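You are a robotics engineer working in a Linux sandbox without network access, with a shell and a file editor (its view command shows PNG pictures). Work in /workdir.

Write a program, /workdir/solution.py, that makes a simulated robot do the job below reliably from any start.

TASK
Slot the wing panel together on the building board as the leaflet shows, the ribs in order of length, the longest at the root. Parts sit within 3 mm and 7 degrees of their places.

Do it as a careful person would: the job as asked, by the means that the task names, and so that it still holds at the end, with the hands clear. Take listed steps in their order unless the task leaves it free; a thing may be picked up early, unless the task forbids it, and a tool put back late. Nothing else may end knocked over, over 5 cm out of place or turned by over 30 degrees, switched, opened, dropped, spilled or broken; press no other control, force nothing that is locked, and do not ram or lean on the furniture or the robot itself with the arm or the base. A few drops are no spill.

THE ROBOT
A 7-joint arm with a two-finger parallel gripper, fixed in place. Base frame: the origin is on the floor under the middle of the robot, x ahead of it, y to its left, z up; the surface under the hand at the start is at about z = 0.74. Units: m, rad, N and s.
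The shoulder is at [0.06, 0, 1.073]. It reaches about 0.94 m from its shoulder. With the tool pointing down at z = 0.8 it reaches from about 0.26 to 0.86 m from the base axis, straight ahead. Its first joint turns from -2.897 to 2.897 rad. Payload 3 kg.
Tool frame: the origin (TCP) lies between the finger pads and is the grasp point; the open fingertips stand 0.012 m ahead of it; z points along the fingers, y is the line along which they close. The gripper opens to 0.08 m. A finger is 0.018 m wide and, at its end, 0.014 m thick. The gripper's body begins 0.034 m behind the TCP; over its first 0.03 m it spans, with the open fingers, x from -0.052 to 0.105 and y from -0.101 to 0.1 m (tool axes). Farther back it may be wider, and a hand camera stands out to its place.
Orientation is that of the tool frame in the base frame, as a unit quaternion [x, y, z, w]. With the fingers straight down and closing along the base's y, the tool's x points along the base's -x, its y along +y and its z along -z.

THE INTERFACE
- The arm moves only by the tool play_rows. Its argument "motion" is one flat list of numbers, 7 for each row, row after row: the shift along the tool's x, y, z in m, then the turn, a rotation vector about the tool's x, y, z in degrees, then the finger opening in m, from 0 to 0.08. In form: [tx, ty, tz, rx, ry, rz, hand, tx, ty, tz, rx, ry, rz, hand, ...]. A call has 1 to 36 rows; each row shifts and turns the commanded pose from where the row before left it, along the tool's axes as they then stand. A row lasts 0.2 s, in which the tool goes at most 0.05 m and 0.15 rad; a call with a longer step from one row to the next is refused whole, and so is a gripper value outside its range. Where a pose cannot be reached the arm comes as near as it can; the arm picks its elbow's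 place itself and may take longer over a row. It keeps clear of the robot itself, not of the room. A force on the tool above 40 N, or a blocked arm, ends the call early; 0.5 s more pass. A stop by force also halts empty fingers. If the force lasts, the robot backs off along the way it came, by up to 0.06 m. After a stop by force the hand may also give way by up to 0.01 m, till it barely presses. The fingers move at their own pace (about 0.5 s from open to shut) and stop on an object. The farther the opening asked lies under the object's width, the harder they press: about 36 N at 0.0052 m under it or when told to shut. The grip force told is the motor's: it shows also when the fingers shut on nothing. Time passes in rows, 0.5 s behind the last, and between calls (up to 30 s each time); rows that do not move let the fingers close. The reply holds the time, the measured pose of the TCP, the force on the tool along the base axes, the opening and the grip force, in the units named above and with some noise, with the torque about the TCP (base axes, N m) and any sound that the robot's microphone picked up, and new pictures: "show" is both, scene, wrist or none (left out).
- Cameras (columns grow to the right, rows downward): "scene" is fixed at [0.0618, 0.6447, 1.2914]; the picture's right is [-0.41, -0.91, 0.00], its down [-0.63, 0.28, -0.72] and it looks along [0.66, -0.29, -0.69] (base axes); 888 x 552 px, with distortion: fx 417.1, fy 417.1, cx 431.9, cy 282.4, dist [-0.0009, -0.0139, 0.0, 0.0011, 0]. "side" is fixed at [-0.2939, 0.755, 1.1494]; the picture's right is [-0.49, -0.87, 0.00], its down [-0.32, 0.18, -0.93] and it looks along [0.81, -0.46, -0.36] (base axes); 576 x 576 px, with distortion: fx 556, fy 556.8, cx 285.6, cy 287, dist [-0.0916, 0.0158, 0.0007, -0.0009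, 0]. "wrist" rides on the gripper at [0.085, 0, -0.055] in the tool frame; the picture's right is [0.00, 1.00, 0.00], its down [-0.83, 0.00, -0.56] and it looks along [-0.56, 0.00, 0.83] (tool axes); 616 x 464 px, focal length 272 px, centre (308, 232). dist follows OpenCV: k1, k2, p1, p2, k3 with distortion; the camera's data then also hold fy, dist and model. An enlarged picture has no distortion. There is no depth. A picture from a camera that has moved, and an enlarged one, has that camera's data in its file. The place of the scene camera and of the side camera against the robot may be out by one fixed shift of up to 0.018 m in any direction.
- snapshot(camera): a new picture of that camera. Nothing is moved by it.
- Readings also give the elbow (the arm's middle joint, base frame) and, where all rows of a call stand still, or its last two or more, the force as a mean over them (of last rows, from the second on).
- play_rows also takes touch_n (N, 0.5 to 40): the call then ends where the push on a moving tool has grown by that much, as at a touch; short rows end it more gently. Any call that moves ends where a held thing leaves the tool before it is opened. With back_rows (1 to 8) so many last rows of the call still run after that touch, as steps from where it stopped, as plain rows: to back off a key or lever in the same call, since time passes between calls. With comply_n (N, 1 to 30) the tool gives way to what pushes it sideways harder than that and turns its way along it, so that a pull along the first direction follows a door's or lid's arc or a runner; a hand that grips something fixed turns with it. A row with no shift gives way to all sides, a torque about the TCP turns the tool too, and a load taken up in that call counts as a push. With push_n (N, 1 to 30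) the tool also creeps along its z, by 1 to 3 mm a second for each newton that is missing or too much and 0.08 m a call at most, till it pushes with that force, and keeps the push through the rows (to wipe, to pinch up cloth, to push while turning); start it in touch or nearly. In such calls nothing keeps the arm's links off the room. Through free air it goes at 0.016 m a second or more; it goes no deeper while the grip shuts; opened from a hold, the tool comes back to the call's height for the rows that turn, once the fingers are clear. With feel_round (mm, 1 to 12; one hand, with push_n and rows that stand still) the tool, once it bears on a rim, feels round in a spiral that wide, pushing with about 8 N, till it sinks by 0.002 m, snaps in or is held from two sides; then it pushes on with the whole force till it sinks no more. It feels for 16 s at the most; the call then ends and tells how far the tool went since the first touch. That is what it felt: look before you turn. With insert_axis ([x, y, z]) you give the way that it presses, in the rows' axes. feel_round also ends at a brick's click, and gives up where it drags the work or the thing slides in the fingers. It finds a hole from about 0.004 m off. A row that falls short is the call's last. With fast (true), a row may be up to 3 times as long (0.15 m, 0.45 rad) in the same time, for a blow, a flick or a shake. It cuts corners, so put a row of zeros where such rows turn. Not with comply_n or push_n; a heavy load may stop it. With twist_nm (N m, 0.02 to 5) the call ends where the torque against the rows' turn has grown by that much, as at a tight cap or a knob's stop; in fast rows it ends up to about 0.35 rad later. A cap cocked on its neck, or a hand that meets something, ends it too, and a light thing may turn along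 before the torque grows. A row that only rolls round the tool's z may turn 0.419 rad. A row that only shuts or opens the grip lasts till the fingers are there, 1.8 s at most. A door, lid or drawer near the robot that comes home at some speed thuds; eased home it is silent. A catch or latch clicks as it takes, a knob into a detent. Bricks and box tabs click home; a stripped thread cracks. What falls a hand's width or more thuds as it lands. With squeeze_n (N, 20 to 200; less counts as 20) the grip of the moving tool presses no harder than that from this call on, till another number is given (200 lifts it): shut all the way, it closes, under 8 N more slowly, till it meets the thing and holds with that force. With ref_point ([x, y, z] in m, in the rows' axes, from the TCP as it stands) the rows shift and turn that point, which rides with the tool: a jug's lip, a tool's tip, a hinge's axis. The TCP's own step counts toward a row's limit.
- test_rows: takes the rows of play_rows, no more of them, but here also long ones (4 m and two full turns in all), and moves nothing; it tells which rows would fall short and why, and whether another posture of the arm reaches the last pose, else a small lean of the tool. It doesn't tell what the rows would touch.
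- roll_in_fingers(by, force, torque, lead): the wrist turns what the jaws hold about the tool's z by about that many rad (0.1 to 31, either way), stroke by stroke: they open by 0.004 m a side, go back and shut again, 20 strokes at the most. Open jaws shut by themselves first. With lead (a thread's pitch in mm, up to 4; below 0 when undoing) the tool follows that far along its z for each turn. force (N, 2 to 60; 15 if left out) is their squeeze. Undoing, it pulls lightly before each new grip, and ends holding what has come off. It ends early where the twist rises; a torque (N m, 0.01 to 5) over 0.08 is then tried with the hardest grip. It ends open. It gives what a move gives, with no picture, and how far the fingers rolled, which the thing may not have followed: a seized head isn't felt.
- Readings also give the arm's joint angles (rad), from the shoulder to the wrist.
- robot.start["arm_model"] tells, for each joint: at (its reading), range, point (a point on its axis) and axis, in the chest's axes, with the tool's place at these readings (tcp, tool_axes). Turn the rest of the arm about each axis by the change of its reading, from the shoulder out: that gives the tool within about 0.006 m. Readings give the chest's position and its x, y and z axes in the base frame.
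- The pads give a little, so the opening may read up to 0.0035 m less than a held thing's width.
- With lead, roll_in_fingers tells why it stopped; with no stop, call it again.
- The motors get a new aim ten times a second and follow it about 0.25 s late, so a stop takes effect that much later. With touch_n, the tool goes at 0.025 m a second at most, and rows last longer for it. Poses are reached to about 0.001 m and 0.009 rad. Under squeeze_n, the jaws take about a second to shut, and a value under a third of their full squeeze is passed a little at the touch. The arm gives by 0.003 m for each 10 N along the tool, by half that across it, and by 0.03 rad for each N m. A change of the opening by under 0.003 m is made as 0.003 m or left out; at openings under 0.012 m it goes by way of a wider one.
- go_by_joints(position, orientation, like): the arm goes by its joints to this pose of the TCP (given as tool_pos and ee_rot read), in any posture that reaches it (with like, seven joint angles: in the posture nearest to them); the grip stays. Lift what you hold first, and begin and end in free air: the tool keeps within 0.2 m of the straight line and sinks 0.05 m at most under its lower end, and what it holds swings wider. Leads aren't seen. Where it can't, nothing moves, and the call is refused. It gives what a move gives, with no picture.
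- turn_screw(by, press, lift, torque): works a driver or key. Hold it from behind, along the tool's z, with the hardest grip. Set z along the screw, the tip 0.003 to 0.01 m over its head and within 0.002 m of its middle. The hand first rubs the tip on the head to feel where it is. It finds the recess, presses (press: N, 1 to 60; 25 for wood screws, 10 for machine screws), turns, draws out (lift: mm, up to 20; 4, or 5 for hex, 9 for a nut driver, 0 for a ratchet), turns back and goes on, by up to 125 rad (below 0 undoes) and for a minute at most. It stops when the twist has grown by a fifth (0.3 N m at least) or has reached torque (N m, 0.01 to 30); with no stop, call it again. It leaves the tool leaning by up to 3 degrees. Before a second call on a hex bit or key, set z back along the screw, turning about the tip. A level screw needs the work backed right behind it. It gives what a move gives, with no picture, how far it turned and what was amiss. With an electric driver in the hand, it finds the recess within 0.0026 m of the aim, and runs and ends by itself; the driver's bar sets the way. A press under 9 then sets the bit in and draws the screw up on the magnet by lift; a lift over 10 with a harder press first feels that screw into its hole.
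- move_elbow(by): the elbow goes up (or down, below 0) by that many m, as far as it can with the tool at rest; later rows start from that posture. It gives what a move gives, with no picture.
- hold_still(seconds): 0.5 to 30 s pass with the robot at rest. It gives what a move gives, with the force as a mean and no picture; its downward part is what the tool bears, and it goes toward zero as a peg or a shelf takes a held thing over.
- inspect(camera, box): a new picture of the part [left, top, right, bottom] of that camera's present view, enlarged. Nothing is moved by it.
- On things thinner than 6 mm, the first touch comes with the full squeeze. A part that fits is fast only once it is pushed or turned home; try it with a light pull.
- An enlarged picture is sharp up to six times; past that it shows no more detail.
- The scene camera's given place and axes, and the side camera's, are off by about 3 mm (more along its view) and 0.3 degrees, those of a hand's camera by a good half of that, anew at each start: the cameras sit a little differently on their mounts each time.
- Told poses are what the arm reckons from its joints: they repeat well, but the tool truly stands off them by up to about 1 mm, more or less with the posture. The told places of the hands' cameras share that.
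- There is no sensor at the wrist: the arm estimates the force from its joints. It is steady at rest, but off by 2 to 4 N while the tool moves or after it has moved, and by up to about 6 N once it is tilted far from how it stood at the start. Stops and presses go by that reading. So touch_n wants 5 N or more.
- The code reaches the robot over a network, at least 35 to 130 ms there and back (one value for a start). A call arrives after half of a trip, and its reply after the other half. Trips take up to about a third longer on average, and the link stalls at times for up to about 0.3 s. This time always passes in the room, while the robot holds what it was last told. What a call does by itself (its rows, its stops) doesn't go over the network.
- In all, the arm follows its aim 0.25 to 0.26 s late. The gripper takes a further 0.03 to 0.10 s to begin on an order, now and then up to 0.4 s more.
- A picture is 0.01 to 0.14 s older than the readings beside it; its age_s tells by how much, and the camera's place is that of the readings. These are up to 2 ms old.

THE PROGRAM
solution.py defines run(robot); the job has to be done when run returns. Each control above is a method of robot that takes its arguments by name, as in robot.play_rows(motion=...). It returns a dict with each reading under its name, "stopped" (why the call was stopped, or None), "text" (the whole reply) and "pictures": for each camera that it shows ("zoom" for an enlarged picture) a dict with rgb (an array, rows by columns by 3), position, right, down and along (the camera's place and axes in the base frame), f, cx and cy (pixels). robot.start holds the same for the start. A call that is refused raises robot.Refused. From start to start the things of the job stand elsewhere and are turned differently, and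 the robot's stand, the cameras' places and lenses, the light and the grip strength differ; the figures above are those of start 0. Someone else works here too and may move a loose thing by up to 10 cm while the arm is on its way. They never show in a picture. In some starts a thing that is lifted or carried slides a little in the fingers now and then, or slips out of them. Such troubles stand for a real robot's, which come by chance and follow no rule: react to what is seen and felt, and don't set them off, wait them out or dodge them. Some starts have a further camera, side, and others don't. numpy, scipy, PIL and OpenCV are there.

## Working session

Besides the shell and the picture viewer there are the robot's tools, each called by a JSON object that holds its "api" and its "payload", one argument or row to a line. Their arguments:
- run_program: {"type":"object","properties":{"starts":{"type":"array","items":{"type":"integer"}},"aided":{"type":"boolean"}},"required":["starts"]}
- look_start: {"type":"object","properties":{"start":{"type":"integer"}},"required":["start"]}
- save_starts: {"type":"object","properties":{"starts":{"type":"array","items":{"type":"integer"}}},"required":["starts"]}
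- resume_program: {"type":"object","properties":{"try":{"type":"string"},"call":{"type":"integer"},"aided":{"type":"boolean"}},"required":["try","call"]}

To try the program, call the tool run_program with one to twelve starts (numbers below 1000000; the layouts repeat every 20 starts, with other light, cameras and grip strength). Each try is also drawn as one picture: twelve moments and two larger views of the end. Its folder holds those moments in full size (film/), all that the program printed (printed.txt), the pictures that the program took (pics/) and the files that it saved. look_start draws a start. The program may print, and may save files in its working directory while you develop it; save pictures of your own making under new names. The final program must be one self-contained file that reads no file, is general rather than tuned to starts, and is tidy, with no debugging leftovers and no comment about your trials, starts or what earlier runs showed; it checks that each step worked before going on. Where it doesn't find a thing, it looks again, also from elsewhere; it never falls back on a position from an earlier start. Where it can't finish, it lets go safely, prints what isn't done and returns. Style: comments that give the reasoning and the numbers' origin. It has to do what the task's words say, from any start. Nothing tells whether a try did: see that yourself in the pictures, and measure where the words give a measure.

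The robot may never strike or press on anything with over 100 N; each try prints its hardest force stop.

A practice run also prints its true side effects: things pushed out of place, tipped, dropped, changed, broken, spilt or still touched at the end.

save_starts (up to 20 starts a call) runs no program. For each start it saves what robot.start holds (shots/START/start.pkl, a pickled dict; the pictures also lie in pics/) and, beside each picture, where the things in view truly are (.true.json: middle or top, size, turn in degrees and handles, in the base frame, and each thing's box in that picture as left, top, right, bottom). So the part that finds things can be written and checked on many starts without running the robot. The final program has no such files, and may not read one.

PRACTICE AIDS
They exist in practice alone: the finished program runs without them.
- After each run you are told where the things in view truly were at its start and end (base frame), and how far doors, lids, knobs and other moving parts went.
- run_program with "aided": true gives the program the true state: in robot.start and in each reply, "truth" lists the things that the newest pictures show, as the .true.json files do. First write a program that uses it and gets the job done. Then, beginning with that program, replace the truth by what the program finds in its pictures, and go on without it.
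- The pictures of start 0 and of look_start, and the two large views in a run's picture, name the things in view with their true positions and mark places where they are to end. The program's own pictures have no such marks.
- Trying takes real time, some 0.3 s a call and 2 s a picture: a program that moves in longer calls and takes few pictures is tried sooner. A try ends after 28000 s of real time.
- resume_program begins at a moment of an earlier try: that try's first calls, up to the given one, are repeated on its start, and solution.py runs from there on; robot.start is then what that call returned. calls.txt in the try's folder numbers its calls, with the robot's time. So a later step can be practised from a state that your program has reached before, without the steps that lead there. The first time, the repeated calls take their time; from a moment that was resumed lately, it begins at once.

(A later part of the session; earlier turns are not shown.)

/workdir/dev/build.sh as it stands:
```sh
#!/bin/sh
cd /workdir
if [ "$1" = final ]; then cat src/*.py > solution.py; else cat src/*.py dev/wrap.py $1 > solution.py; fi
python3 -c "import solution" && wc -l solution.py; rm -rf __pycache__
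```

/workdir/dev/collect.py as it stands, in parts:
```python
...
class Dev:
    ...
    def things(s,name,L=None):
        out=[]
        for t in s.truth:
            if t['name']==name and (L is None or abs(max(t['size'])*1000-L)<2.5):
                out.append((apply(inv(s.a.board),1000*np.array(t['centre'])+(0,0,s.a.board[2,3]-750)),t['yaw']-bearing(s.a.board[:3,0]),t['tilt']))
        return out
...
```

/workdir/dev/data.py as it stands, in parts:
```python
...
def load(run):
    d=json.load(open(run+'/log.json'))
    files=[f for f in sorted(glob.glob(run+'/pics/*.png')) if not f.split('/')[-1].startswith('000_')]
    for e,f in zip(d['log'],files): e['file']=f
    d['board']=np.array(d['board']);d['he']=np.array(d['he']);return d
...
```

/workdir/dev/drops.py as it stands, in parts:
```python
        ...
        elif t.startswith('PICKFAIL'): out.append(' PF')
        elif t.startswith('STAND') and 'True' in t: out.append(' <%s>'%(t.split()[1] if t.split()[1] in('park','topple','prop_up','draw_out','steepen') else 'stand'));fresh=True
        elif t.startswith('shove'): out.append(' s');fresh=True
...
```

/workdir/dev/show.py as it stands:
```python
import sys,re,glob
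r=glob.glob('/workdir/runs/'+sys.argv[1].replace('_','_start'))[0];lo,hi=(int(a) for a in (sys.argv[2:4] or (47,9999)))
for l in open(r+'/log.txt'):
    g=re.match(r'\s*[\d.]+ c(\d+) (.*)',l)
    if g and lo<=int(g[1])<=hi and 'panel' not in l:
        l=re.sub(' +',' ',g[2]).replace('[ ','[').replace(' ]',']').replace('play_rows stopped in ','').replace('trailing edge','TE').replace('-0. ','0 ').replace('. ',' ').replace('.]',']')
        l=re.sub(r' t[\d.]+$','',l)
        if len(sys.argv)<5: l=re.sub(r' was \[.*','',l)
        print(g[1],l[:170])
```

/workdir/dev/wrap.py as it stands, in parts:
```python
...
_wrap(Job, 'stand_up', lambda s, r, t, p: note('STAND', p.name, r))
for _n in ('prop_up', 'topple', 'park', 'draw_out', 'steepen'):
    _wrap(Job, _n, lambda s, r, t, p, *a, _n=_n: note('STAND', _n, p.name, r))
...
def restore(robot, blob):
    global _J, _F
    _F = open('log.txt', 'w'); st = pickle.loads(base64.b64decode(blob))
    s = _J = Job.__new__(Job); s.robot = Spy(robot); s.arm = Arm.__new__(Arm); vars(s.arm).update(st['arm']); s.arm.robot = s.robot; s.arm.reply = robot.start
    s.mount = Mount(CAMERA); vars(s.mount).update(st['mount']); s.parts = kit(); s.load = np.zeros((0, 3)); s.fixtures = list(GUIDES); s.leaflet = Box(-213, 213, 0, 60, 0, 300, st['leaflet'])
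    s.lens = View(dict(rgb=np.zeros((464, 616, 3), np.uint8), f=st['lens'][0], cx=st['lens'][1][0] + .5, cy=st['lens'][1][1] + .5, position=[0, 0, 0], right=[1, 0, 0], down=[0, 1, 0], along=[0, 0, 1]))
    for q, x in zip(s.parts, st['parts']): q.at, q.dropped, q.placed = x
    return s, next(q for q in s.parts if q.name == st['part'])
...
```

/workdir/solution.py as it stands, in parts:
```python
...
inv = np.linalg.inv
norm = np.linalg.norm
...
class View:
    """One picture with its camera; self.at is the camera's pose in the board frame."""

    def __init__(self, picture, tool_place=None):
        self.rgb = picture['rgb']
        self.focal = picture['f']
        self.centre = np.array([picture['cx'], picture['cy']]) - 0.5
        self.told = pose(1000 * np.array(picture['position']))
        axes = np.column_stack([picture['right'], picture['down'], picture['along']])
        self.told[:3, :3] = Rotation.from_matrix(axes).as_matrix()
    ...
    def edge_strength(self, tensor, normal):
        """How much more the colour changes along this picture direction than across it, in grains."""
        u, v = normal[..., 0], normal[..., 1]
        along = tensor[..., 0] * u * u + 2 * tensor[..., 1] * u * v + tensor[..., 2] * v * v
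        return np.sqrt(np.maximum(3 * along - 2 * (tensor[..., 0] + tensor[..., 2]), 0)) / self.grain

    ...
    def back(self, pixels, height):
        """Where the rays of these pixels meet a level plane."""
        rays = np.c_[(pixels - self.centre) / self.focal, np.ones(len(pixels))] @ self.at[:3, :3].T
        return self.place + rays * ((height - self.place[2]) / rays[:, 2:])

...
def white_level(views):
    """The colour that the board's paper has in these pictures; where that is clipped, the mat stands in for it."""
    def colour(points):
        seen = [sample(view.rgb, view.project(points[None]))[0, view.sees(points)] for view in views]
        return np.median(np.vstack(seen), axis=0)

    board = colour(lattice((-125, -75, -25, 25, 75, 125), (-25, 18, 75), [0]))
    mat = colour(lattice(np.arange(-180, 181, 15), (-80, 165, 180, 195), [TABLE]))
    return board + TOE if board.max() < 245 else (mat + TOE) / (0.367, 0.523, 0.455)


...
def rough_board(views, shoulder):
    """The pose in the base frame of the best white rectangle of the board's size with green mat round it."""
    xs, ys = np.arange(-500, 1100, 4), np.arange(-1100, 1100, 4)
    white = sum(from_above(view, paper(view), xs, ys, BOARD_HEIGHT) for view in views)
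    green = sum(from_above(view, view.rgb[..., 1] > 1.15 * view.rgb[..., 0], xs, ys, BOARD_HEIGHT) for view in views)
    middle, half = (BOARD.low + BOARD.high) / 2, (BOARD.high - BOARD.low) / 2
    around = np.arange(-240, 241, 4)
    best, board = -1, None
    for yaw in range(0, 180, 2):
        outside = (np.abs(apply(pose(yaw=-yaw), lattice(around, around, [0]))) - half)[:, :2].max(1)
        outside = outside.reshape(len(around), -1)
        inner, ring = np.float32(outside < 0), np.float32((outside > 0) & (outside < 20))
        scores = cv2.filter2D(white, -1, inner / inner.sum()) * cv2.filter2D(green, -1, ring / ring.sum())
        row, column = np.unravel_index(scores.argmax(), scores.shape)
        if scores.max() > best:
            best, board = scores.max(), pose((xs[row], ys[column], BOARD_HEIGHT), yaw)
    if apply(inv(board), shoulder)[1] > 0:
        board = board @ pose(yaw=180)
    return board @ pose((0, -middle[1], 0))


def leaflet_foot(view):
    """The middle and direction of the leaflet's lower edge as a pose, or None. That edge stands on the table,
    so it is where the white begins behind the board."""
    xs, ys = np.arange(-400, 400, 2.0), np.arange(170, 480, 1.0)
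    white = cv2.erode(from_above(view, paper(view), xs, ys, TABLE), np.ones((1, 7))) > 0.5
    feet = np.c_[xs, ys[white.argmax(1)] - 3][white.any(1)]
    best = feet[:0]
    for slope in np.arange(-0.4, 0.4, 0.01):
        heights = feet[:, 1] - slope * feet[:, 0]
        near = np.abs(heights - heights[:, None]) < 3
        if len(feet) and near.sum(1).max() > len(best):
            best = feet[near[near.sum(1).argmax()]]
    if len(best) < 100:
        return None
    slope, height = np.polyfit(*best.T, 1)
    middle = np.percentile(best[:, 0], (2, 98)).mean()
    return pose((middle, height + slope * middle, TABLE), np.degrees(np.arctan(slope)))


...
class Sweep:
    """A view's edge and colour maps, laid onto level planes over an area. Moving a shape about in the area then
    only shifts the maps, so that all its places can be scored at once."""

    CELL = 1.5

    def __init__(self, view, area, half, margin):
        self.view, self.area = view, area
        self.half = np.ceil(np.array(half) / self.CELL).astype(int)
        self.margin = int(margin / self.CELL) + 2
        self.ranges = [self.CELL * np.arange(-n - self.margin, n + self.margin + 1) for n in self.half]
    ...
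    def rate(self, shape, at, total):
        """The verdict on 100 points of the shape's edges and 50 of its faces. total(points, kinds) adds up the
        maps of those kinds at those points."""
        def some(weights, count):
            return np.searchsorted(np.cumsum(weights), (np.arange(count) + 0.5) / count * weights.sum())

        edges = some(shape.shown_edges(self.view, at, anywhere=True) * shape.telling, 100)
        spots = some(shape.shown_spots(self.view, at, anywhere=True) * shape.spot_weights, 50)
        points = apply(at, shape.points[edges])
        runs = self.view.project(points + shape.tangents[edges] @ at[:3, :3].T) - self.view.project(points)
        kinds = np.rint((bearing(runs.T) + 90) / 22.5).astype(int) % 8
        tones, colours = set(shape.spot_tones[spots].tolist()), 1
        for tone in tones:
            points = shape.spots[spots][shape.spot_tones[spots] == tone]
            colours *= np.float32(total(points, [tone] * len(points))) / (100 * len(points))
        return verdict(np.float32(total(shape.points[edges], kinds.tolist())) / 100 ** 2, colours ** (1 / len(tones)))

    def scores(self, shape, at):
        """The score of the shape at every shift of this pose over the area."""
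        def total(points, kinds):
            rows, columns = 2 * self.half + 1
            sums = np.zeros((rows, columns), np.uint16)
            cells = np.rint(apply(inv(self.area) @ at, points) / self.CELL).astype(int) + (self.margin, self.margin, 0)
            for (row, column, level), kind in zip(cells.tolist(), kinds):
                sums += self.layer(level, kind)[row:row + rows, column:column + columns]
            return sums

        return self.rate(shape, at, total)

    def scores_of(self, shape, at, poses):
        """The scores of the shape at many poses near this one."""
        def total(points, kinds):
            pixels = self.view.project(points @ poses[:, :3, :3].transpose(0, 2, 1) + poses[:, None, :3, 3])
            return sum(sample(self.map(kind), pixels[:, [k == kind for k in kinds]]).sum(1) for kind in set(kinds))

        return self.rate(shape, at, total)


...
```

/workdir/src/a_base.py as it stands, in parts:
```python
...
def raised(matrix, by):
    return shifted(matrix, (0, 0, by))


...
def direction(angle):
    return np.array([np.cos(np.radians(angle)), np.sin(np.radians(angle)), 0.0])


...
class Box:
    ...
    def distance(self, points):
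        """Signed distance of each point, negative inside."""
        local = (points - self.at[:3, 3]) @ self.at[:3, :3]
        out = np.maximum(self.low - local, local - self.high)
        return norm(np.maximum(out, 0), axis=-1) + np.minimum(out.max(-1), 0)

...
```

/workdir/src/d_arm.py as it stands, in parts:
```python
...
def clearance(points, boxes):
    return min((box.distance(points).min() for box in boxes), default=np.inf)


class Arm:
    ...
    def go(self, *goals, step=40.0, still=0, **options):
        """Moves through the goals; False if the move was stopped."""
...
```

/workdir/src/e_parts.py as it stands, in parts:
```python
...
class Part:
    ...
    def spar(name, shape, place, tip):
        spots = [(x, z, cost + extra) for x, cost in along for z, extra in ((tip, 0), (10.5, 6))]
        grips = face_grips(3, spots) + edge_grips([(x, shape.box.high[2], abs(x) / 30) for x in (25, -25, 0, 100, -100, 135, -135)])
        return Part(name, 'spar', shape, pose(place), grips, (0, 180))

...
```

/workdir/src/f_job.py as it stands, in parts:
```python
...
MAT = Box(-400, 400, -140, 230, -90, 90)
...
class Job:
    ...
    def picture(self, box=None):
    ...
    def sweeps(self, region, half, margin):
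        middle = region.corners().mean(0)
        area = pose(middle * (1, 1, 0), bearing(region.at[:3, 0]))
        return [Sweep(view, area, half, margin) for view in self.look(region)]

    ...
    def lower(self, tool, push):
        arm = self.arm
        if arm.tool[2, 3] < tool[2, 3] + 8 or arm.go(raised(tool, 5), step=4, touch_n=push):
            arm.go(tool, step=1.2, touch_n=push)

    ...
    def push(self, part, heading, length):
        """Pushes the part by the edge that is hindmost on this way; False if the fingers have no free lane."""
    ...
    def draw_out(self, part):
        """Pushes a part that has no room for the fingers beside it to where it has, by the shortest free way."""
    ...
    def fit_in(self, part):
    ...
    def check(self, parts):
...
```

```bash
cd /workdir && python3 - <<'E'
from dev.ed import sub
sub('f', '''    def clear_away(self''', '''    def jostle(self, part):
        """A short push towards the roomiest side that has a free lane, to change how a hemmed-in part lies."""
        obstacles = self.obstacles(part)
        aims = {heading: part.middle + 25 * direction(heading) for heading in range(0, 360, 45)}
        headings = sorted(aims, key=lambda heading: -clearance(aims[heading], obstacles))
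        return any(self.push(part, heading, 18) for heading in headings if MAT.distance(aims[heading]) < 0)

    def clear_away(self''')
sub('f', "        return self.draw_out(part)\n", "        return self.draw_out(part) or self.jostle(part)\n")
sub('f', '''        if len(self.load):
            arm.go(raised(arm.tool, -150), step=4, touch_n=8)
''', '''        if arm.opening == 0 and arm.width > 1:
            self.lower(raised(arm.tool, -150), 8)
''')
E
sed -i "s/'draw_out', 'steepen')/'draw_out', 'steepen', 'jostle')/" dev/wrap.py; sed -i "s/'draw_out','steepen')/'draw_out','steepen','jostle')/" dev/drops.py
cat dev/mkres.py; python3 dev/mkres.py 026_2
```

```text
"""mkres.py TRY CALL [script]: solution.py that goes on from that call (a call at which find began)."""
import sys,pickle,base64,glob,os
r=glob.glob('/workdir/runs/'+sys.argv[1].replace('_','_start'))[0];S=pickle.load(open(r+'/states.pkl','rb'))
if len(sys.argv)<3: print({k:pickle.loads(v)['part'] for k,v in S.items()});sys.exit()
body=open(sys.argv[3]).read() if len(sys.argv)>3 else 'def script(job, part):\n    job.fit_in(part)\n'
open('/tmp/res.py','w').write(body+'''
def run(robot):
    job, part = restore(robot, %r)
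    try: script(job, part)
    except Exception as e: note(traceback.format_exc()[-600:]); print(repr(e))
    finish()
'''%base64.b64encode(S[int(sys.argv[2])]))
os.system('/workdir/dev/build.sh /tmp/res.py')
{45: 'trailing edge', 61: 'trailing edge', 67: 'brown spar', 81: 'brown spar', 96: 'servo 2', 112: 'servo 2', 117: 'brown spar', 140: 'brown spar', 151: 'brown spar', 172: 'brown spar', 177: 'pale spar', 192: 'pale spar', 220: 'pale spar', 236: 'pale spar', 240: 'rib 1', 255: 'rib 1', 265: 'rib 6', 279: 'rib 6', 288: 'rib 1', 300: 'rib 1', 315: 'rib 1', 319: 'rib 2', 336: 'rib 2', 341: 'rib 3', 358: 'rib 3', 362: 'rib 4', 377: 'rib 4', 403: 'rib 4', 412: 'rib 4', 438: 'rib 4', 442: 'rib 5', 459: 'rib 5', 463: 'rib 6', 479: 'rib 6', 500: 'rib 6', 511: 'rib 6', 530: 'rib 6', 535: 'rib 7', 551: 'rib 7', 555: 'servo 1', 571: 'servo 1', 585: 'servo 1', 611: 'servo 1', 624: 'servo 1', 636: 'rib 2', 652: 'rib 2', 658: 'servo 1', 664: 'rib 1', 682: 'rib 1', 688: 'servo 1', 700: 'servo 1', 712: 'servo 1', 729: 'servo 1', 735: 'rib 1', 752: 'rib 1', 758: 'rib 2', 773: 'rib 2', 797: 'rib 2', 803: 'servo 1', 820: 'servo 1', 837: 'servo 1', 843: 'servo 2', 859: 'servo 2', 880: 'servo 2', 891: 'rib 6', 907: 'rib 6', 912: 'servo 2', 917: 'rib 5', 934: 'rib 5', 939: 'servo 2', 949: 'servo 2'}
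```

```bash
cd /workdir && cat > /tmp/s.py <<'E'
def script(job, part):
    job.fit_in(part)
    for p in job.parts:
        if not p.placed: job.fit_in(p)
    print(job.check(job.parts))
E
python3 dev/mkres.py 026_2 949 /tmp/s.py
```

```text
1578 solution.py
```

{"api": "resume_program", "payload": {
  "try": "026_start2",
  "call": 949
}}

```text
start 2: the program ran to its end; ended at 2840 s after 317 calls; force stops 1, the hardest at 40 N; side effects: none; picture: runs/028_start2/film.png
truly, at the start (base frame, m): main spar middle [0.219, 0.671, 0.754], turned 46.0 degrees; low spar middle [0.249, 0.637, 0.755], turned 50.0 degrees; trailing edge middle [0.331, 0.552, 0.752], turned 47.0 degrees; leading edge middle [0.296, 0.585, 0.753], turned 45.0 degrees; carbon spar middle [0.271, 0.61, 0.751], turned 45.0 degrees; wing rib middle [0.649, 0.111, 0.759], turned 45.0 degrees; wing rib middle [0.756, 0.247, 0.759], turned 45.0 degrees; wing rib middle [0.594, 0.154, 0.759], turned 41.0 degrees; wing rib middle [0.779, 0.213, 0.759], turned 45.0 degrees; wing rib middle [0.667, 0.073, 0.759], turned 45.0 degrees; wing rib middle [0.608, 0.127, 0.759], turned 45.0 degrees; wing rib middle [0.715, 0.263, 0.759], turned 45.0 degrees; wing servo middle [0.468, 0.524, 0.755], turned -118.0 degrees; wing servo middle [0.895, 0.225, 0.755], turned 73.0 degrees
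truly, at the end (base frame, m): main spar middle [0.416, 0.324, 0.759], turned -45.0 degrees; low spar middle [0.442, 0.349, 0.757], turned 135.0 degrees; trailing edge middle [0.485, 0.394, 0.754], turned 127.0 degrees; leading edge middle [0.39, 0.298, 0.759], turned 135.0 degrees; carbon spar middle [0.416, 0.324, 0.774], turned 135.0 degrees; wing rib middle [0.334, 0.454, 0.763], turned 45.0 degrees; wing rib middle [0.367, 0.416, 0.763], turned 45.0 degrees; wing rib middle [0.4, 0.379, 0.763], turned 45.0 degrees; wing rib middle [0.433, 0.341, 0.763], turned 45.0 degrees; wing rib middle [0.466, 0.303, 0.763], turned 46.0 degrees; wing rib middle [0.499, 0.265, 0.763], turned 44.0 degrees; wing rib middle [0.532, 0.228, 0.763], turned 45.0 degrees; wing servo middle [0.482, 0.283, 0.766], turned -45.0 degrees; wing servo middle [0.375, 0.39, 0.766], turned -44.0 degrees; wing leaflet middle [0.717, 0.56, 0.873], turned -47.0 degrees
True
```

```bash
cd /workdir && python3 dev/show.py 028_2 0 150 | grep -v plan | cut -c1-120 | head -50; grep -c . runs/028_start2/log.txt; grep "STOP" runs/028_start2/log.txt | cut -c1-200
```

```text
9 close servo 2 True 108 [45.7 49.1 6.4 123.9 0.1 90.7] 108
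9 WIDE servo 2 [59 52.2] 55 108
9 STAND park servo 2 False
9 STAND prop_up servo 2 False
9 STAND park servo 2 False
9 STAND draw_out servo 2 False
14  shove [33.5 58.3 0.9] [56.5 58.3 0.9]
14 STAND jostle servo 2 True
23 close servo 2 True 110 [62.8 51 6.7 118.2 -0.1 90.6] 110
23 WIDE servo 2 [76 57.3] 55 110
23 STAND park servo 2 False
23 STAND prop_up servo 2 False
23 STAND park servo 2 False
23 STAND draw_out servo 2 False
28  shove [94.7 55.2 0.9] [71.7 55.2 0.9]
28 STAND jostle servo 2 True
37 close servo 2 True 113 [44.1 53 6.1 114.6 0.1 90.2] 113
37 WIDE servo 2 [57.8 58] 55 113
37 STAND park servo 2 False
37 STAND prop_up servo 2 False
37 STAND park servo 2 False
37 STAND draw_out servo 2 False
42  shove [76.1 58.2 0.6] [53.1 58.2 0.6]
42 STAND jostle servo 2 True
50 close servo 2 True 113 [25.5 53.7 6.5 114.9 -0.1 90] 113
50 WIDE servo 2 [39.6 59.1] 55 113
50 STAND park servo 2 False
50 STAND prop_up servo 2 False
50 STAND park servo 2 False
54 close rib 4 True 109 [-0.2 0 0.1 90 0 -0] 109 51 3
58  pick [-0.3 0 0.5 90 0 -0.1] w2.2 [0.4 -0.1 -0]
66 STAND park rib 4 True
72 close rib 4 True 110 [163.7 200.4 -9.9 180 0 -0.1] 110
77 close servo 2 True 115 [25.6 53.5 6.3 114.9 0 90.2] 115 80
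77 STAND park servo 2 False
77 STAND prop_up servo 2 False
77 STAND park servo 2 False
77 STAND draw_out servo 2 False
82  shove [57.5 58.8 0.8] [34.5 58.8 0.8]
82 STAND jostle servo 2 True
92 close servo 2 True 116 [6.3 54 6.6 115 -0.1 90.7] 116
92 WIDE servo 2 [21 59.7] 55 116
92 STAND park servo 2 False
92 STAND prop_up servo 2 False
92 STAND park servo 2 False
92 STAND draw_out servo 2 False
97  shove [-4.1 64 1.1] [18.9 64 1.1]
97 STAND jostle servo 2 True
107 close servo 2 True 118 [20.9 56.1 6.3 100 0.1 90.1] 118 85
107 WIDE servo 2 [37.7 60.2] 55 118
146
```

```bash
cd /workdir && cp -r src dev/src_before_tidy && cat > src/a_base.py <<'E'
"""Slots a model wing panel together on its building board.

The steps are the leaflet's: trailing edge, brown spar, pale spar, the seven ribs from the root (longest) to the tip,
the two servos, leading edge, carbon spar.

The slots leave less than a millimetre of play, which is finer than the cameras' stated errors. So the plan printed
on the board first serves as a calibration target for the hand camera, and from then on everything is seen and moved
in the board's frame. Each part is found by fitting a model of its edges and colours to two enlarged pictures. It is
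gripped, lowered into its place till it bears, let go and measured again. A part that is not in its place by then,
having slipped or been moved, is looked for and taken up again, and turned upright first if it has fallen over.

Lengths are in mm, angles in degrees, forces in N. The board frame has its origin on the board's top, in the middle
of the brown spar's place; x runs from the root to the tip, y towards the trailing edge, z up. The sizes and colours
of the parts, the board and the racks were measured on the kit; those of the hand are from the robot's description.
"""
from itertools import product

import cv2
import numpy as np
from numpy.linalg import inv, norm
from scipy.optimize import least_squares
from scipy.spatial.transform import Rotation


# ---------------------------------------------------------------------------------------------------------- Geometry

def pose(place=(0, 0, 0), yaw=0.0, pitch=0.0, roll=0.0):
    """A 4 x 4 pose from a place and angles about z, y and x."""
    matrix = np.eye(4)
    matrix[:3, :3] = Rotation.from_euler('ZYX', [yaw, pitch, roll], degrees=True).as_matrix()
    matrix[:3, 3] = place
    return matrix


def angles(matrix):
    """Yaw, pitch and roll of a pose."""
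    return np.degrees([np.arctan2(matrix[1, 0], matrix[0, 0]), np.arctan2(-matrix[2, 0], np.hypot(*matrix[:2, 0])),
                       np.arctan2(matrix[2, 1], matrix[2, 2])])


def nudge(step):
    """A 4 x 4 pose from a shift and a rotation vector (rad)."""
    matrix = np.eye(4)
    matrix[:3, :3] = Rotation.from_rotvec(step[3:6]).as_matrix()
    matrix[:3, 3] = step[:3]
    return matrix


def shifted(matrix, by):
    matrix = matrix.copy()
    matrix[:3, 3] += by
    return matrix


def raised(matrix, by):
    return shifted(matrix, (0, 0, by))


def apply(matrix, points):
    return np.asarray(points, float) @ matrix[:3, :3].T + matrix[:3, 3]


def alike(one, other):
    """Whether two poses agree within about 4 mm and 6 degrees."""
    return bool((np.abs(one - other) < (0.1, 0.1, 0.1, 4)).all())


def unit(vectors):
    return vectors / np.maximum(norm(vectors, axis=-1, keepdims=True), 1e-9)


def direction(angle):
    return np.array([np.cos(np.radians(angle)), np.sin(np.radians(angle)), 0.0])


def bearing(vector):
    return np.degrees(np.arctan2(vector[1], vector[0]))


def lattice(xs, ys, zs):
    return np.stack(np.meshgrid(xs, ys, zs, indexing='ij'), -1).reshape(-1, 3).astype(float)


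def spaced(low, high, step):
    """Evenly spread values from low to high, at most step apart."""
    return np.linspace(low, high, max(2, int(np.ceil((high - low) / step)) + 1))


class Box:
    """A box with a pose: an obstacle, or a region to look at."""

    def __init__(self, x0, x1, y0, y1, z0, z1, at=None):
        self.limits = (x0, x1, y0, y1, z0, z1)
        self.low, self.high = np.array([x0, y0, z0], float), np.array([x1, y1, z1], float)
        self.at = np.eye(4) if at is None else at

    def placed(self, at):
        return Box(*self.limits, at @ self.at)

    def corners(self):
        return apply(self.at, lattice(*zip(self.low, self.high)))

    def skin(self, step):
        """Points on the faces, at most step apart."""
        points = lattice(*(spaced(a, b, step) for a, b in zip(self.low, self.high)))
        return apply(self.at, points[((points == self.low) | (points == self.high)).any(1)])

    def distance(self, points):
        """Signed distance of each point, negative inside."""
        local = (points - self.at[:3, 3]) @ self.at[:3, :3]
        out = np.maximum(self.low - local, local - self.high)
        return norm(np.maximum(out, 0), axis=-1) + np.minimum(out.max(-1), 0)

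    def hides(self, eye, points):
        """Whether the line of sight from the eye to each point passes through the box."""
        start = (eye - self.at[:3, 3]) @ self.at[:3, :3]
        rays = (points - eye) @ self.at[:3, :3] + 1e-9
        a, b = (self.low - start) / rays, (self.high - start) / rays
        return np.maximum(np.minimum(a, b).max(-1), 0) < np.minimum(np.maximum(a, b).min(-1), 1)


def clearance(points, boxes):
    return min((box.distance(points).min() for box in boxes), default=np.inf)


TABLE = -10.0         # the table's height in the board frame: the board is 10 thick
BOARD_HEIGHT = 750.0  # first guess of the board's top above the floor: the table is said to be about 740 high
BOARD = Box(-190, 190, -59.5, 139.5, TABLE, 0)
TIP = 12.0            # how far the fingertips stand ahead of the TCP
FINGER = 14.8         # a finger's thickness: 14 at its very end, a little more along the pad


def finger_boxes(opening):
    """The two fingers in the tool frame: the 18 wide pad section, then two steps for the flaring stem."""
    steps = ((9, FINGER, -7, TIP), (10, 22, -18, -7), (10, 33, -34, -18))
    return [Box(-half, half, opening / 2, opening / 2 + thick, back, front, pose(yaw=side))
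            for side in (0, 180) for half, thick, back, front in steps]
E
cat > src/b_view.py <<'E'


# ------------------------------------------------------------------------------------------- Pictures and calibration

TOE = 14.0  # added to pixel values before taking logarithms, so that grain in the dark makes no edges or colours


class View:
    """One picture with its camera; self.at is the camera's pose in the board frame."""

    def __init__(self, picture, tool_place=None):
        self.rgb = picture['rgb']
        self.focal = picture['f']
        self.centre = np.array([picture['cx'], picture['cy']]) - 0.5  # array indices count pixel middles
        self.told = pose(1000 * np.array(picture['position']))
        axes = np.column_stack([picture['right'], picture['down'], picture['along']])
        self.told[:3, :3] = Rotation.from_matrix(axes).as_matrix()
        self.tool_place = tool_place
        self.at = self.told
        self.blockers = []
        self.colours = self.tensor = self.grain = None

    def prepare(self, white, tool, opening):
        """Works out colours and edges, and notes what blocks the view.

        Colours are the logarithms of red/green, blue/green and green, taken against the board's white. That removes
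        the camera's cast and exposure, and shade then changes little but the third value."""
        logs = np.log(np.float32((self.rgb + TOE) / white))
        logs = np.where(self.rgb > 250, logs.max(2, keepdims=True), logs)  # a clipped channel is at least this bright
        red, green, blue = cv2.split(cv2.GaussianBlur(logs, (0, 0), 0.8))
        self.colours = cv2.merge([red - green, blue - green, green])
        soft = cv2.GaussianBlur(logs, (0, 0), 0.9)
        right, down = (cv2.Scharr(soft, -1, *order, scale=1 / 32) for order in ((1, 0), (0, 1)))
        self.tensor = np.dstack([(right * right).sum(2), (right * down).sum(2), (down * down).sum(2)])
        # Most pixels show no edge, so the median slope is this camera's noise.
        self.grain = 0.012 + 1.5 * np.sqrt(np.median(self.tensor[::4, ::4, 0] + self.tensor[::4, ::4, 2]))
        # The board is sunk a little here, or it would hide the points that lie on it.
        self.blockers = [BOARD.placed(pose((0, 0, -1.5))), *(box.placed(tool) for box in finger_boxes(opening))]

    def edge_strength(self, tensor, normal):
        """How much more the colour changes along this picture direction than across it, in grains."""
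        u, v = normal[..., 0], normal[..., 1]
        along = tensor[..., 0] * u * u + 2 * tensor[..., 1] * u * v + tensor[..., 2] * v * v
        return np.sqrt(np.maximum(3 * along - 2 * (tensor[..., 0] + tensor[..., 2]), 0)) / self.grain

    def sees(self, points):
        clear = self.inside(self.project(points))
        for box in self.blockers:
            clear &= ~box.hides(self.place, points)
        return clear

    @property
    def place(self):
        return self.at[:3, 3]

    def project(self, points):
        local = (points - self.place) @ self.at[:3, :3]
        return local[..., :2] / np.maximum(local[..., 2:], 1) * self.focal + self.centre

    def back(self, pixels, height):
        """Where the rays of these pixels meet a level plane."""
        rays = np.c_[(pixels - self.centre) / self.focal, np.ones(len(pixels))] @ self.at[:3, :3].T
        return self.place + rays * ((height - self.place[2]) / rays[:, 2:])

    def inside(self, pixels, border=2):
        return ((pixels >= border) & (pixels < np.array(self.rgb.shape[1::-1]) - 1 - border)).all(-1)


def sample(image, pixels):
    pixels = pixels.astype(np.float32)
    return cv2.remap(image, pixels[..., 0], pixels[..., 1], cv2.INTER_LINEAR)


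# Points on the plan's printed lines, clear of their crossings, as (the axis that the line fixes, x, y): first the
# seven rib lines, then three lines along the span.
RIB_LINES = (-148.6, -99.0, -49.4, 0.2, 49.8, 99.1, 148.8)
PLAN = np.array([(0, x, y) for k, x in enumerate(RIB_LINES) for y in range(-34, 104 - 7 * k, 4)
                 if min(abs(y), abs(y - 36)) > 5]
                + [(1, x, y) for y in (0.6, 35.9, -40.4) for x in range(-110, 110, 5)
                   if abs((x + 25) % 50 - 25) > 6])
MAT_COLOUR = (0.367, 0.523, 0.455)  # the cutting mat's red, green and blue as shares of the board's white


def printed_lines(view, reach):
    """The rows of PLAN whose line shows within reach of where it is expected, and its pixels there."""
    points = np.c_[PLAN[:, 1:], np.zeros(len(PLAN))]
    across = np.eye(3)[PLAN[:, 0].astype(int)]
    offsets = np.linspace(-reach, reach, 41)
    pixels = view.project(points[:, None] + offsets[:, None] * across[:, None])
    red = sample(view.rgb[..., 0].astype(np.float32), pixels)  # the ink is blue, so darkest in the red channel
    left, right = red[:, :3].mean(1), red[:, -3:].mean(1)
    ink = 1 - red / np.maximum(np.linspace(left, right, 41).T, 1)
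    # Unlike a shadow's edge or a letter, a line has equally bright paper on both sides and is thin.
    good = view.inside(pixels).all(1) & (np.abs(left - right) < 0.05 * (left + right)) & (ink.max(1) > 0.15)
    ink = np.maximum(ink - 0.3 * ink.max(1, keepdims=True), 0)
    ink /= np.maximum(ink.sum(1, keepdims=True), 1e-9)
    middle = ink @ offsets
    good &= np.sqrt((ink * (offsets - middle[:, None]) ** 2).sum(1)) < 1.2
    return PLAN[good], view.project(points + middle[:, None] * across)[good]


def line_errors(view, lines, pixels):
    """How far beside its line each pixel's ray meets the board."""
    rows, axis = np.arange(len(lines)), lines[:, 0].astype(int)
    return view.back(pixels, 0)[rows, axis] - lines[rows, 1 + axis]


def white_level(views):
    """The colour that the board's paper has in these pictures; where that is clipped, the mat stands in for it."""
    def colour(points):
        seen = [sample(view.rgb, view.project(points[None]))[0, view.sees(points)] for view in views]
        return np.median(np.vstack(seen), axis=0)

    board = colour(lattice((-125, -75, -25, 25, 75, 125), (-25, 18, 75), [0]))  # bare paper between the lines
    mat = colour(lattice(np.arange(-180, 181, 15), (-80, 165, 180, 195), [TABLE]))
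    return board + TOE if board.max() < 245 else (mat + TOE) / MAT_COLOUR


class Mount:
    """How the hand camera really sits on the tool, and with that the true pose of each of its pictures."""

    def __init__(self, on_tool):
        self.on_tool = on_tool
        self.correction = np.eye(4)  # of the camera on its mount
        self.lean = np.eye(3)        # of the tool against what the arm reckons
        self.white = np.full(3, 200.0)

    def camera(self, view):
        matrix = np.eye(4)
        matrix[:3, :3] = self.lean @ view.told[:3, :3]
        matrix[:3, 3] = view.tool_place - matrix[:3, :3] @ inv(self.on_tool)[:3, 3]
        return matrix @ self.correction

    def calibrate(self, views, board):
        """Fits the mount and the board's pose to the printed lines; returns that pose and the number of line
        points that it explains within 0.5 mm."""
        # How far each unknown may be out (mm, rad): the mount by the stated 3 mm and 0.3 degrees, the lean by about
        # 1 mm over the arm's length, the board's x, y, z and yaw freely, each picture by the readings' unsteadiness.
        spread = np.r_[[3] * 3, [0.005] * 3, [0.0015] * 3, 100, 100, 20, 1,
                       np.tile([0.2] * 3 + [0.0005] * 3, len(views))]

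        def place(x):
            self.correction, self.lean = nudge(x[:6]), Rotation.from_rotvec(x[6:9]).as_matrix()
            moved = board @ pose(x[9:12], np.degrees(x[12]))
            for view, own in zip(views, x[13:].reshape(-1, 6)):
                view.at = inv(moved) @ self.camera(view) @ nudge(own)
            return moved

        def errors(x):
            place(x)
            return np.concatenate([line_errors(view, *lines) for view, lines in zip(views, found)])

        x = np.zeros(len(spread))
        for reach in (8, 5, 3):
            place(x)
            found = [printed_lines(view, reach) for view in views]
            x = least_squares(lambda x: np.r_[errors(x) / 0.5, x / spread], x, loss='soft_l1',
                              x_scale=np.minimum(spread, 1), max_nfev=15).x
        good = np.sum(np.abs(errors(x)) < 0.5)
        self.white = white_level(views)
        return place(x), good


def from_above(view, image, xs, ys, height):
    """An image of the view laid onto a level plane, with x down its rows and y along them."""
    return sample(np.float32(image), view.project(lattice(xs, ys, [height])).reshape(len(xs), len(ys), 2))


def paper(view):
    """Where the picture is white: even the weakest channel has two thirds of what it has at its brightest."""
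    weakest = cv2.blur(view.rgb.min(2), (3, 3))
    return weakest > 0.68 * np.percentile(weakest, 98)


def rough_board(views, shoulder):
    """The pose in the base frame of the best white rectangle of the board's size with green mat round it."""
    xs, ys = np.arange(-500, 1100, 4), np.arange(-1100, 1100, 4)  # 4 mm cells over the arm's reach
    white = sum(from_above(view, paper(view), xs, ys, BOARD_HEIGHT) for view in views)
    green = sum(from_above(view, view.rgb[..., 1] > 1.15 * view.rgb[..., 0], xs, ys, BOARD_HEIGHT) for view in views)
    middle, half = (BOARD.low + BOARD.high) / 2, (BOARD.high - BOARD.low) / 2
    around = np.arange(-240, 241, 4)
    best, board = -1, None
    for yaw in range(0, 180, 2):
        outside = (np.abs(apply(pose(yaw=-yaw), lattice(around, around, [0]))) - half)[:, :2].max(1)
        outside = outside.reshape(len(around), -1)
        inner, ring = np.float32(outside < 0), np.float32((outside > 0) & (outside < 20))
        scores = cv2.filter2D(white, -1, inner / inner.sum()) * cv2.filter2D(green, -1, ring / ring.sum())
        row, column = np.unravel_index(scores.argmax(), scores.shape)
        if scores.max() > best:
            best, board = scores.max(), pose((xs[row], ys[column], BOARD_HEIGHT), yaw)
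    if apply(inv(board), shoulder)[1] > 0:  # the leading edge's side faces whoever builds
        board = board @ pose(yaw=180)
    return board @ pose((0, -middle[1], 0))


def leaflet_foot(view):
    """The middle and direction of the leaflet's lower edge as a pose, or None. That edge stands on the table,
    so it is the straight line where the white begins behind the board."""
    xs, ys = np.arange(-400, 400, 2.0), np.arange(170, 480, 1.0)
    # Eroding by 3 mm each way removes the mat's thin grid lines; the 3 mm are given back below.
    white = cv2.erode(from_above(view, paper(view), xs, ys, TABLE), np.ones((1, 7))) > 0.5
    feet = np.c_[xs, ys[white.argmax(1)] - 3][white.any(1)]
    best = feet[:0]
    for slope in np.arange(-0.4, 0.4, 0.01):
        heights = feet[:, 1] - slope * feet[:, 0]
        near = np.abs(heights - heights[:, None]) < 3
        if len(feet) and near.sum(1).max() > len(best):
            best = feet[near[near.sum(1).argmax()]]
    if len(best) < 100:  # less than half of the leaflet's 420 mm
        return None
    slope, height = np.polyfit(*best.T, 1)
    middle = np.percentile(best[:, 0], (2, 98)).mean()
    return pose((middle, height + slope * middle, TABLE), np.degrees(np.arctan(slope)))
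E
cat > src/c_shape.py <<'E'


# ------------------------------------------------------------------------------------ Shapes, and finding them in views

# Each material's colour (see View.prepare) in shade and in full light, and the scatter of its two ratios.
TONES = {
    'cream': ((0.06, -0.19, -1.0), (0.04, -0.115, 0.05), (0.035, 0.045)),
    'brown': ((0.25, -0.29, -1.7), (0.23, -0.12, -0.6), (0.06, 0.07)),
    'red': ((0.6, -0.15, -1.75), (0.67, -0.1, -0.7), (0.1, 0.05)),
    'black': ((0.02, -0.06, -1.8), (-0.01, 0.08, -0.9), (0.07, 0.07)),
    'ply': ((0.18, -0.3, -1.4), (0.095, -0.19, -0.1), (0.045, 0.055)),
    'burnt': ((0.23, -0.17, -1.35), (0.24, -0.17, -0.9), (0.035, 0.04)),
    'navy': ((-0.2, 0.17, -1.85), (-0.05, 0.15, -0.5), (0.11, 0.09)),
    'white': ((0.02, -0.02, -0.4), (0.0, 0.025, 0.15), (0.035, 0.04))}


def likeness(colours, tone):
    """From 0 to 1: how near each colour is to this material in some light."""
    shaded, lit, spread = map(np.float32, TONES[tone])
    light = np.clip((colours[..., 2:] - shaded[2]) / (lit[2] - shaded[2]), 0, 1)
    return np.exp(-0.5 * (((colours - shaded - light * (lit - shaded)) / np.float32([*spread, 0.25])) ** 2).sum(-1))


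class Shape:
    """A part as points on its edges and coloured spots on its faces. Its x runs along it, y across its thickness,
    z up. The solids are boxes by which it can hide itself; a label is a region whose colour is left out."""

    def __init__(self, *plates, solids=(), label=None):
        edges, spots = [], []
        for plate in plates:
            self.add_plate(edges, spots, *plate)
        spots = [spot for spot in spots if label is None or label.distance(np.array(spot[0])) > 0]
        self.points, self.tangents, self.normals, self.convex, self.weights = map(np.array, zip(*edges))
        self.spots, self.spot_normals, self.spot_tones, self.narrow = map(np.array, zip(*spots))
        self.solids = solids
        low, high = self.points.min(0), self.points.max(0)
        self.box = Box(low[0], high[0], low[1], high[1], low[2], high[2])
        self.middle = (low + high) / 2
        self.radius = norm(high - low) / 2
        self.step = min(np.degrees(2 / self.radius), 10)  # for searches: the turn that moves its ends by 2 mm
        # Only the few crosswise edges fix a strip along its length, so they get a quarter of the weight at least.
        crosswise = np.abs(self.tangents[:, 0]) < 0.7
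        crosswise_share = self.weights @ crosswise / self.weights.sum()
        self.telling = self.weights * np.where(crosswise, max(1, 0.25 / crosswise_share), 1)
        self.spot_weights = np.array([1 / np.sum(self.spot_tones == tone) for tone in self.spot_tones])

    @staticmethod
    def add_plate(edges, spots, loops, thickness, face, rim, step):
        """Samples, about step apart, a plate cut to an outline (x, z; anticlockwise) with holes (clockwise).
        face and rim name the tones of its two flat sides and of its cut edge."""
        across = np.array([0.0, 1, 0])
        for loop in loops:
            corners = np.insert(np.array(loop, float), 1, 0, axis=1)
            runs = np.roll(corners, -1, 0) - corners
            outward = np.cross(across, unit(runs))
            for corner, run, normal, before in zip(corners, runs, outward, np.roll(outward, 1, 0)):
                count = int(np.ceil(norm(run) / (step if norm(run) > 20 else min(step, 4))))
                for point in corner + np.outer((np.arange(count) + 0.5) / count, run):
                    weight = min(norm(run) / count, 4)
                    edges += [(point + side * thickness / 2, unit(run), (normal, side), True, weight)
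                              for side in (across, -across)]
                    if norm(run) > 2.5 and loop is loops[0]:
                        spots.append((point, normal, rim, thickness < 6))
                if normal @ before < 0.87 and loop is loops[0]:  # a corner of over 30 degrees shows as an edge too
                    count = max(2, int(thickness / 2.5))
                    edges += [(corner + y * across, across, (normal, before), run @ before < 0, thickness / count)
                              for y in ((np.arange(count) + 0.5) / count - 0.5) * 0.7 * thickness]
        outlines = [np.array(loop, np.float32) for loop in loops]
        (x0, z0), (x1, z1) = outlines[0].min(0), outlines[0].max(0)
        for x, _, z in lattice(spaced(x0 + 2, x1 - 2, 2 * step), [0], spaced(z0, z1, 7)[:-1] + min(3, (z1 - z0) / 2)):
            depths = [cv2.pointPolygonTest(outline, (x, z), True) for outline in outlines]
            if min([depths[0]] + [-depth for depth in depths[1:]]) > 1.8:  # beyond the blur of any edge
                spots += [((x, side[1] * thickness / 2, z), side, face, False) for side in (across, -across)]

    def unhidden(self, points, view, at, anywhere):
        """Which points nothing hides (with anywhere: nothing but the shape itself), and their ways to the eye."""
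        eye = apply(inv(at), view.place)
        clear = np.ones(len(points), bool) if anywhere else view.sees(apply(at, points))
        for solid in self.solids:
            clear &= ~solid.hides(eye, points)
        return clear, unit(eye - points)

    def shown_edges(self, view, at, anywhere=False):
        """An outer edge shows if either of its faces does, an inner one if both do."""
        clear, to_eye = self.unhidden(self.points, view, at, anywhere)
        facing = (self.normals * to_eye[:, None]).sum(2) > 0.03
        return clear & np.where(self.convex, facing.any(1), facing.all(1))

    def shown_spots(self, view, at, anywhere=False):
        """Spots whose colour can be read: not seen at a graze, nor on a narrow rim that is turned from the light."""
        clear, to_eye = self.unhidden(self.spots, view, at, anywhere)
        in_shade = self.narrow & (self.spot_normals @ at[2, :3] < 0.5)
        return clear & ~in_shade & ((self.spot_normals * to_eye).sum(1) > 0.3)


def rectangle(x0, x1, z0, z1):
    return [(x0, z0), (x1, z0), (x1, z1), (x0, z1)]


def strip_shape(width, height, tone):
    """A plain bar; like the spars, it is 330 long."""
    return Shape(([rectangle(-165, 165, 0, height)], width, tone, tone, 8))


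def spar_shape(height, floor, tone):
    """A 3 thick comb with chamfered notches: every 50 mm one down to floor for a rib, and two wide ones for the
    servos."""
    outline = [(-165, 0), (165, 0), (165, height)]
    notches = [(x, 1.85, floor) for x in range(-150, 151, 50)] + [(-75, 7.15, 11), (75, 7.15, 11)]
    for x, half, low in sorted(notches, reverse=True):
        side = [(half + 1.3, height), (half, height - 2), (half, low)]
        outline += [(x + dx, z) for dx, z in side] + [(x - dx, z) for dx, z in side[::-1]]
    return Shape(([outline + [(-165, height)]], 3, tone, tone, 8))


def rib_height(x, tail):
    """A rib's back falls from 27 over the brown spar to 8 at its tail."""
    return 27 - 19 * (x / tail) ** 1.7


def rib_shape(tail):
    """A 3 thick rib, with x = 0 at the brown spar. The outline runs along the underside with its two spar notches,
    forward over the back, through the carbon spar's notch, down the nose and out along the leading edge's ledge."""
    outline = [(-41.7, 0)]
    for x, depth in ((0, 9.2), (36, 7.2)):
        outline += [(x - 3, 0), (x - 1.85, 1.8), (x - 1.85, depth), (x + 1.85, depth), (x + 1.85, 1.8), (x + 3, 0)]
    outline += [(tail, 0)] + [(x, rib_height(x, tail)) for x in spaced(4.5, tail, 9)[::-1]]
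    outline += [(3.35, 25.4), (3.35, 21.2), (-3.35, 21.2), (-3.35, 25.4), (-4.5, 26.8), (-12, 25.6), (-17, 24.2),
                (-22, 22.3), (-27, 19.6), (-30, 17.2), (-31.7, 14), (-31.7, 4), (-41.7, 4)]
    holes = [(-17, 12.1, 5.4), (18, 13.2, 7.5)]  # x, z and radius
    holes += [(x, rib_height(x, tail) / 2 - 0.15, 0.27 * rib_height(x, tail)) for x in (51, 68, 85) if x < tail - 10]
    turns = np.radians(np.arange(0, -360, -30))  # twelve-sided, and 3 % wider so that the sides touch the circle
    rings = [np.c_[x + r * 1.03 * np.cos(turns), z + r * 1.03 * np.sin(turns)] for x, z, r in holes]
    return Shape(([outline, *rings], 3, 'ply', 'burnt', 4))


def servo_shape():
    """A 28 x 13 x 24 case with a mounting tab at each end, and the white horn that points along its x."""
    half = [(14, 0), (14, 10), (21, 10), (21, 12), (14, 12), (14, 24)]
    return Shape(([half + [(-x, z) for x, z in half[::-1]]], 13, 'navy', 'navy', 2.5),
                 ([rectangle(-2, 16, 27.8, 29.6)], 5, 'white', 'white', 2.5),
                 solids=[Box(-13.7, 13.7, -6.2, 6.2, 0.3, 23.7), Box(-20.7, 20.7, -6.2, 6.2, 10.3, 11.7),
                         Box(-1.8, 15.8, -2.3, 2.3, 28, 29.4)],
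                 label=Box(-12.5, 12.5, -7, 7, 13, 23.5))


def edge_offsets(view, shape, at, reach):
    """Which edge points show, and for each of those: the way across the edge, how far off the nearest edge in the
    picture is (up to twice the reach), and how clear that edge is (0 to 1)."""
    shown = shape.shown_edges(view, at)
    points, tangents = apply(at, shape.points[shown]), shape.tangents[shown] @ at[:3, :3].T
    across = unit(np.cross(tangents, points - view.place))
    if not len(points):
        return shown, across, np.zeros(0), np.zeros(0)
    offsets = np.linspace(-2 * reach, 2 * reach, 25)
    normals = unit(view.project(points + tangents) - view.project(points))[:, None, ::-1] * (1, -1)
    tensor = sample(view.tensor, view.project(points[:, None] + offsets[:, None] * across[:, None]))
    strength = view.edge_strength(tensor, normals)
    # A parabola through three samples places each peak between them.
    before, middle, after = strength[:, :-2], strength[:, 1:-1], strength[:, 2:]
    bend = np.maximum(2 * middle - before - after, 1e-6)
    peaks = offsets[1:-1] + (offsets[1] - offsets[0]) / 2 * (after - before) / bend
    clarity = np.where((middle > before) & (middle >= after), middle ** 2 / (middle ** 2 + 1), 0)
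    best = np.arange(len(points)), np.argmax(clarity * np.exp(-0.5 * (peaks / reach) ** 2), axis=1)
    return shown, across, np.where(clarity[best] > 0, peaks[best], 0), clarity[best]


def refine(shape, views, at, spread):
    """Moves the shape onto the edges in the pictures, by least squares. spread tells how far it may be from the
    given pose: along its x, y and z and about them."""
    stiffness = 1 / np.r_[spread[:3], np.radians(spread[3:])] ** 2
    centre = pose(shape.middle)
    moved = np.zeros(6)
    for reach in (1.5, 1.2, 1.0, 0.8, 0.6, 0.5, 0.4):  # from a search's cell down to about a pixel
        normal, pull = np.diag(stiffness), -stiffness * moved
        for view in views:
            shown, across, offsets, clarity = edge_offsets(view, shape, at, reach)
            weights = shape.weights[shown] * clarity ** 2 * np.exp(-0.5 * (offsets / reach) ** 2) / (0.1 + reach ** 2)
            across = across @ at[:3, :3]
            slopes = np.c_[across, np.cross(shape.points[shown] - shape.middle, across)]
            normal += slopes.T @ (weights[:, None] * slopes)
            pull += slopes.T @ (weights * offsets)
        step = np.linalg.solve(normal, pull)
        moved += step
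        at = at @ centre @ nudge(step) @ inv(centre)
    return at


def agreement(shape, views, at, least=0.7):
    """How well edges and colours in the pictures bear out this pose: two shares from 0 to 1. The least share of
    the edges is due even if fewer are in view, so that a pose gains nothing by lying outside the picture."""
    edges, tones = np.array([0, 1e-9]), {}
    for view in views:
        shown, _, offsets, clarity = edge_offsets(view, shape, at, 0.5)
        weights = shape.telling[shown]
        due = max(weights.sum(), least * shape.telling @ shape.shown_edges(view, at, anywhere=True))
        edges += weights @ (clarity * np.exp(-0.5 * (offsets / 0.45) ** 2)), due
        shown = shape.shown_spots(view, at)
        for tone in set(shape.spot_tones[shown]):
            spots = apply(at, shape.spots[shown & (shape.spot_tones == tone)])
            tones.setdefault(tone, []).extend(likeness(sample(view.colours, view.project(spots[None])), tone)[0])
    # A geometric mean, since each of the part's tones has to be there.
    colours = np.prod([np.mean(seen) ** (1 / len(tones)) for seen in tones.values()]) if tones else 0
    return edges[0] / edges[1], colours


def verdict(edges, colours):
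    """One score, up to 1.5, from both shares: colour counts half, and without it the edges are something else's."""
    return (edges + colours / 2) * np.minimum(1, colours / 0.2)


class Sweep:
    """A view's edge and colour maps, laid onto level planes over an area. Moving a shape about in the area then
    only shifts the maps, so that all its places can be scored at once."""

    CELL = 1.5  # half a plate's thickness

    def __init__(self, view, area, half, margin):
        """The shape's middle may lie within half (x, y) of the area's pose; margin is the shape's radius."""
        self.view, self.area = view, area
        self.half = np.ceil(np.array(half) / self.CELL).astype(int)
        self.margin = int(margin / self.CELL) + 2
        self.ranges = [self.CELL * np.arange(-n - self.margin, n + self.margin + 1) for n in self.half]
        self.blur = max(0.5, 0.6 * view.focal / norm(view.place - area[:3, 3]))  # 0.6 mm, to bridge the cells
        self.maps, self.planes, self.layers = {}, {}, {}

    def map(self, kind):
        """A map in per cent; kind is a tone, or the direction of an edge's normal in eighths of a half turn."""
        if kind not in self.maps:
            if kind in TONES:
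                image = likeness(self.view.colours, kind)
            else:
                strength = self.view.edge_strength(self.view.tensor, np.float32(direction(22.5 * kind)))
                image = strength ** 2 / (strength ** 2 + 2)
            self.maps[kind] = np.uint8(100 * cv2.GaussianBlur(np.float32(image), (0, 0), self.blur))
        return self.maps[kind]

    def layer(self, level, kind):
        """That map on the plane so many cells above the board."""
        if level not in self.planes:
            points = apply(self.area, lattice(*self.ranges, [level * self.CELL]))
            self.planes[level] = np.float32(self.view.project(points)).reshape(len(self.ranges[0]), -1, 2)
        if (level, kind) not in self.layers:
            self.layers[level, kind] = sample(self.map(kind), self.planes[level])
        return self.layers[level, kind]

    def rate(self, shape, at, total):
        """The verdict on 100 points of the shape's edges and 50 of its faces. total(points, kinds) adds up the
        maps of those kinds at those points."""
        def some(weights, count):
            return np.searchsorted(np.cumsum(weights), (np.arange(count) + 0.5) / count * weights.sum())

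        edges = some(shape.shown_edges(self.view, at, anywhere=True) * shape.telling, 100)
        spots = some(shape.shown_spots(self.view, at, anywhere=True) * shape.spot_weights, 50)
        points = apply(at, shape.points[edges])
        runs = self.view.project(points + shape.tangents[edges] @ at[:3, :3].T) - self.view.project(points)
        kinds = np.rint((bearing(runs.T) + 90) / 22.5).astype(int) % 8
        tones, colours = set(shape.spot_tones[spots].tolist()), 1
        for tone in tones:
            points = shape.spots[spots][shape.spot_tones[spots] == tone]
            colours *= np.float32(total(points, [tone] * len(points))) / (100 * len(points))
        return verdict(np.float32(total(shape.points[edges], kinds.tolist())) / 100 ** 2, colours ** (1 / len(tones)))

    def scores(self, shape, at):
        """The score of the shape at every shift of this pose over the area."""
        def total(points, kinds):
            rows, columns = 2 * self.half + 1
            sums = np.zeros((rows, columns), np.uint16)
            cells = np.rint(apply(inv(self.area) @ at, points) / self.CELL).astype(int) + (self.margin, self.margin, 0)
            for (row, column, level), kind in zip(cells.tolist(), kinds):
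                sums += self.layer(level, kind)[row:row + rows, column:column + columns]
            return sums

        return self.rate(shape, at, total)

    def scores_of(self, shape, at, poses):
        """The scores of the shape at many poses near this one."""
        def total(points, kinds):
            pixels = self.view.project(points @ poses[:, :3, :3].transpose(0, 2, 1) + poses[:, None, :3, 3])
            return sum(sample(self.map(kind), pixels[:, [k == kind for k in kinds]]).sum(1) for kind in set(kinds))

        return self.rate(shape, at, total)

    def moved_to(self, seed, cell):
        """The seed, shifted from the area's middle to this cell of the scores."""
        return shifted(seed, self.area[:3, :2] @ (self.CELL * (np.array(cell) - self.half)))


def search(shape, sweeps, seeds, count):
    """The best few poses for a shape in the sweeps' area. Each seed is an attitude and a height to try: a pose with
    the shape's middle over the area's middle."""
    best = which = 0
    for index, seed in enumerate(seeds):
        scores = sum(sweep.scores(shape, seed) for sweep in sweeps)
        which = np.where(scores > best, index, which)
        best = np.maximum(best, scores)
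    peaks = np.argwhere(best == cv2.dilate(best, np.ones((7, 7))))
    peaks = peaks[np.argsort(-best[tuple(peaks.T)])[:count]]
    return [sweeps[0].moved_to(seeds[which[tuple(peak)]], peak) for peak in peaks]


def attitudes(shape, sweep, seeds, count):
    """The best few of the seeds, each at its best place, leaving out those that are much like a better one."""
    def differ(one, other):  # by some 25 degrees or 15 mm
        return np.abs(one - other)[:3, :3].max() > 0.4 or norm((one - other)[:2] @ np.r_[shape.middle, 1]) > 15

    ranked = []
    for seed in seeds:
        scores = sweep.scores(shape, seed)
        ranked.append((scores.max(), sweep.moved_to(seed, np.unravel_index(scores.argmax(), scores.shape))))
    chosen = []
    for _, at in sorted(ranked, key=lambda entry: -entry[0]):
        if len(chosen) < count and all(differ(at, other) for other in chosen):
            chosen.append(at)
    return chosen


def in_depth(shape, sweeps, at, eye):
    """The best of the poses that look much like this one from the eye: nearer or farther by up to a rib's height,
    with the ends swung as far along the line of sight, and rolled."""
    middle = apply(at, shape.middle)
    ray = unit(middle - eye)
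    depth, swing, roll = lattice(np.arange(-24, 25, 2), shape.step * np.arange(-14, 15, 1.4), np.arange(-20, 21, 10)).T
    turns = (Rotation.from_rotvec(np.outer(swing, unit(np.cross(ray, at[:3, 0]))), degrees=True)
             * Rotation.from_rotvec(np.outer(roll, at[:3, 0]), degrees=True))
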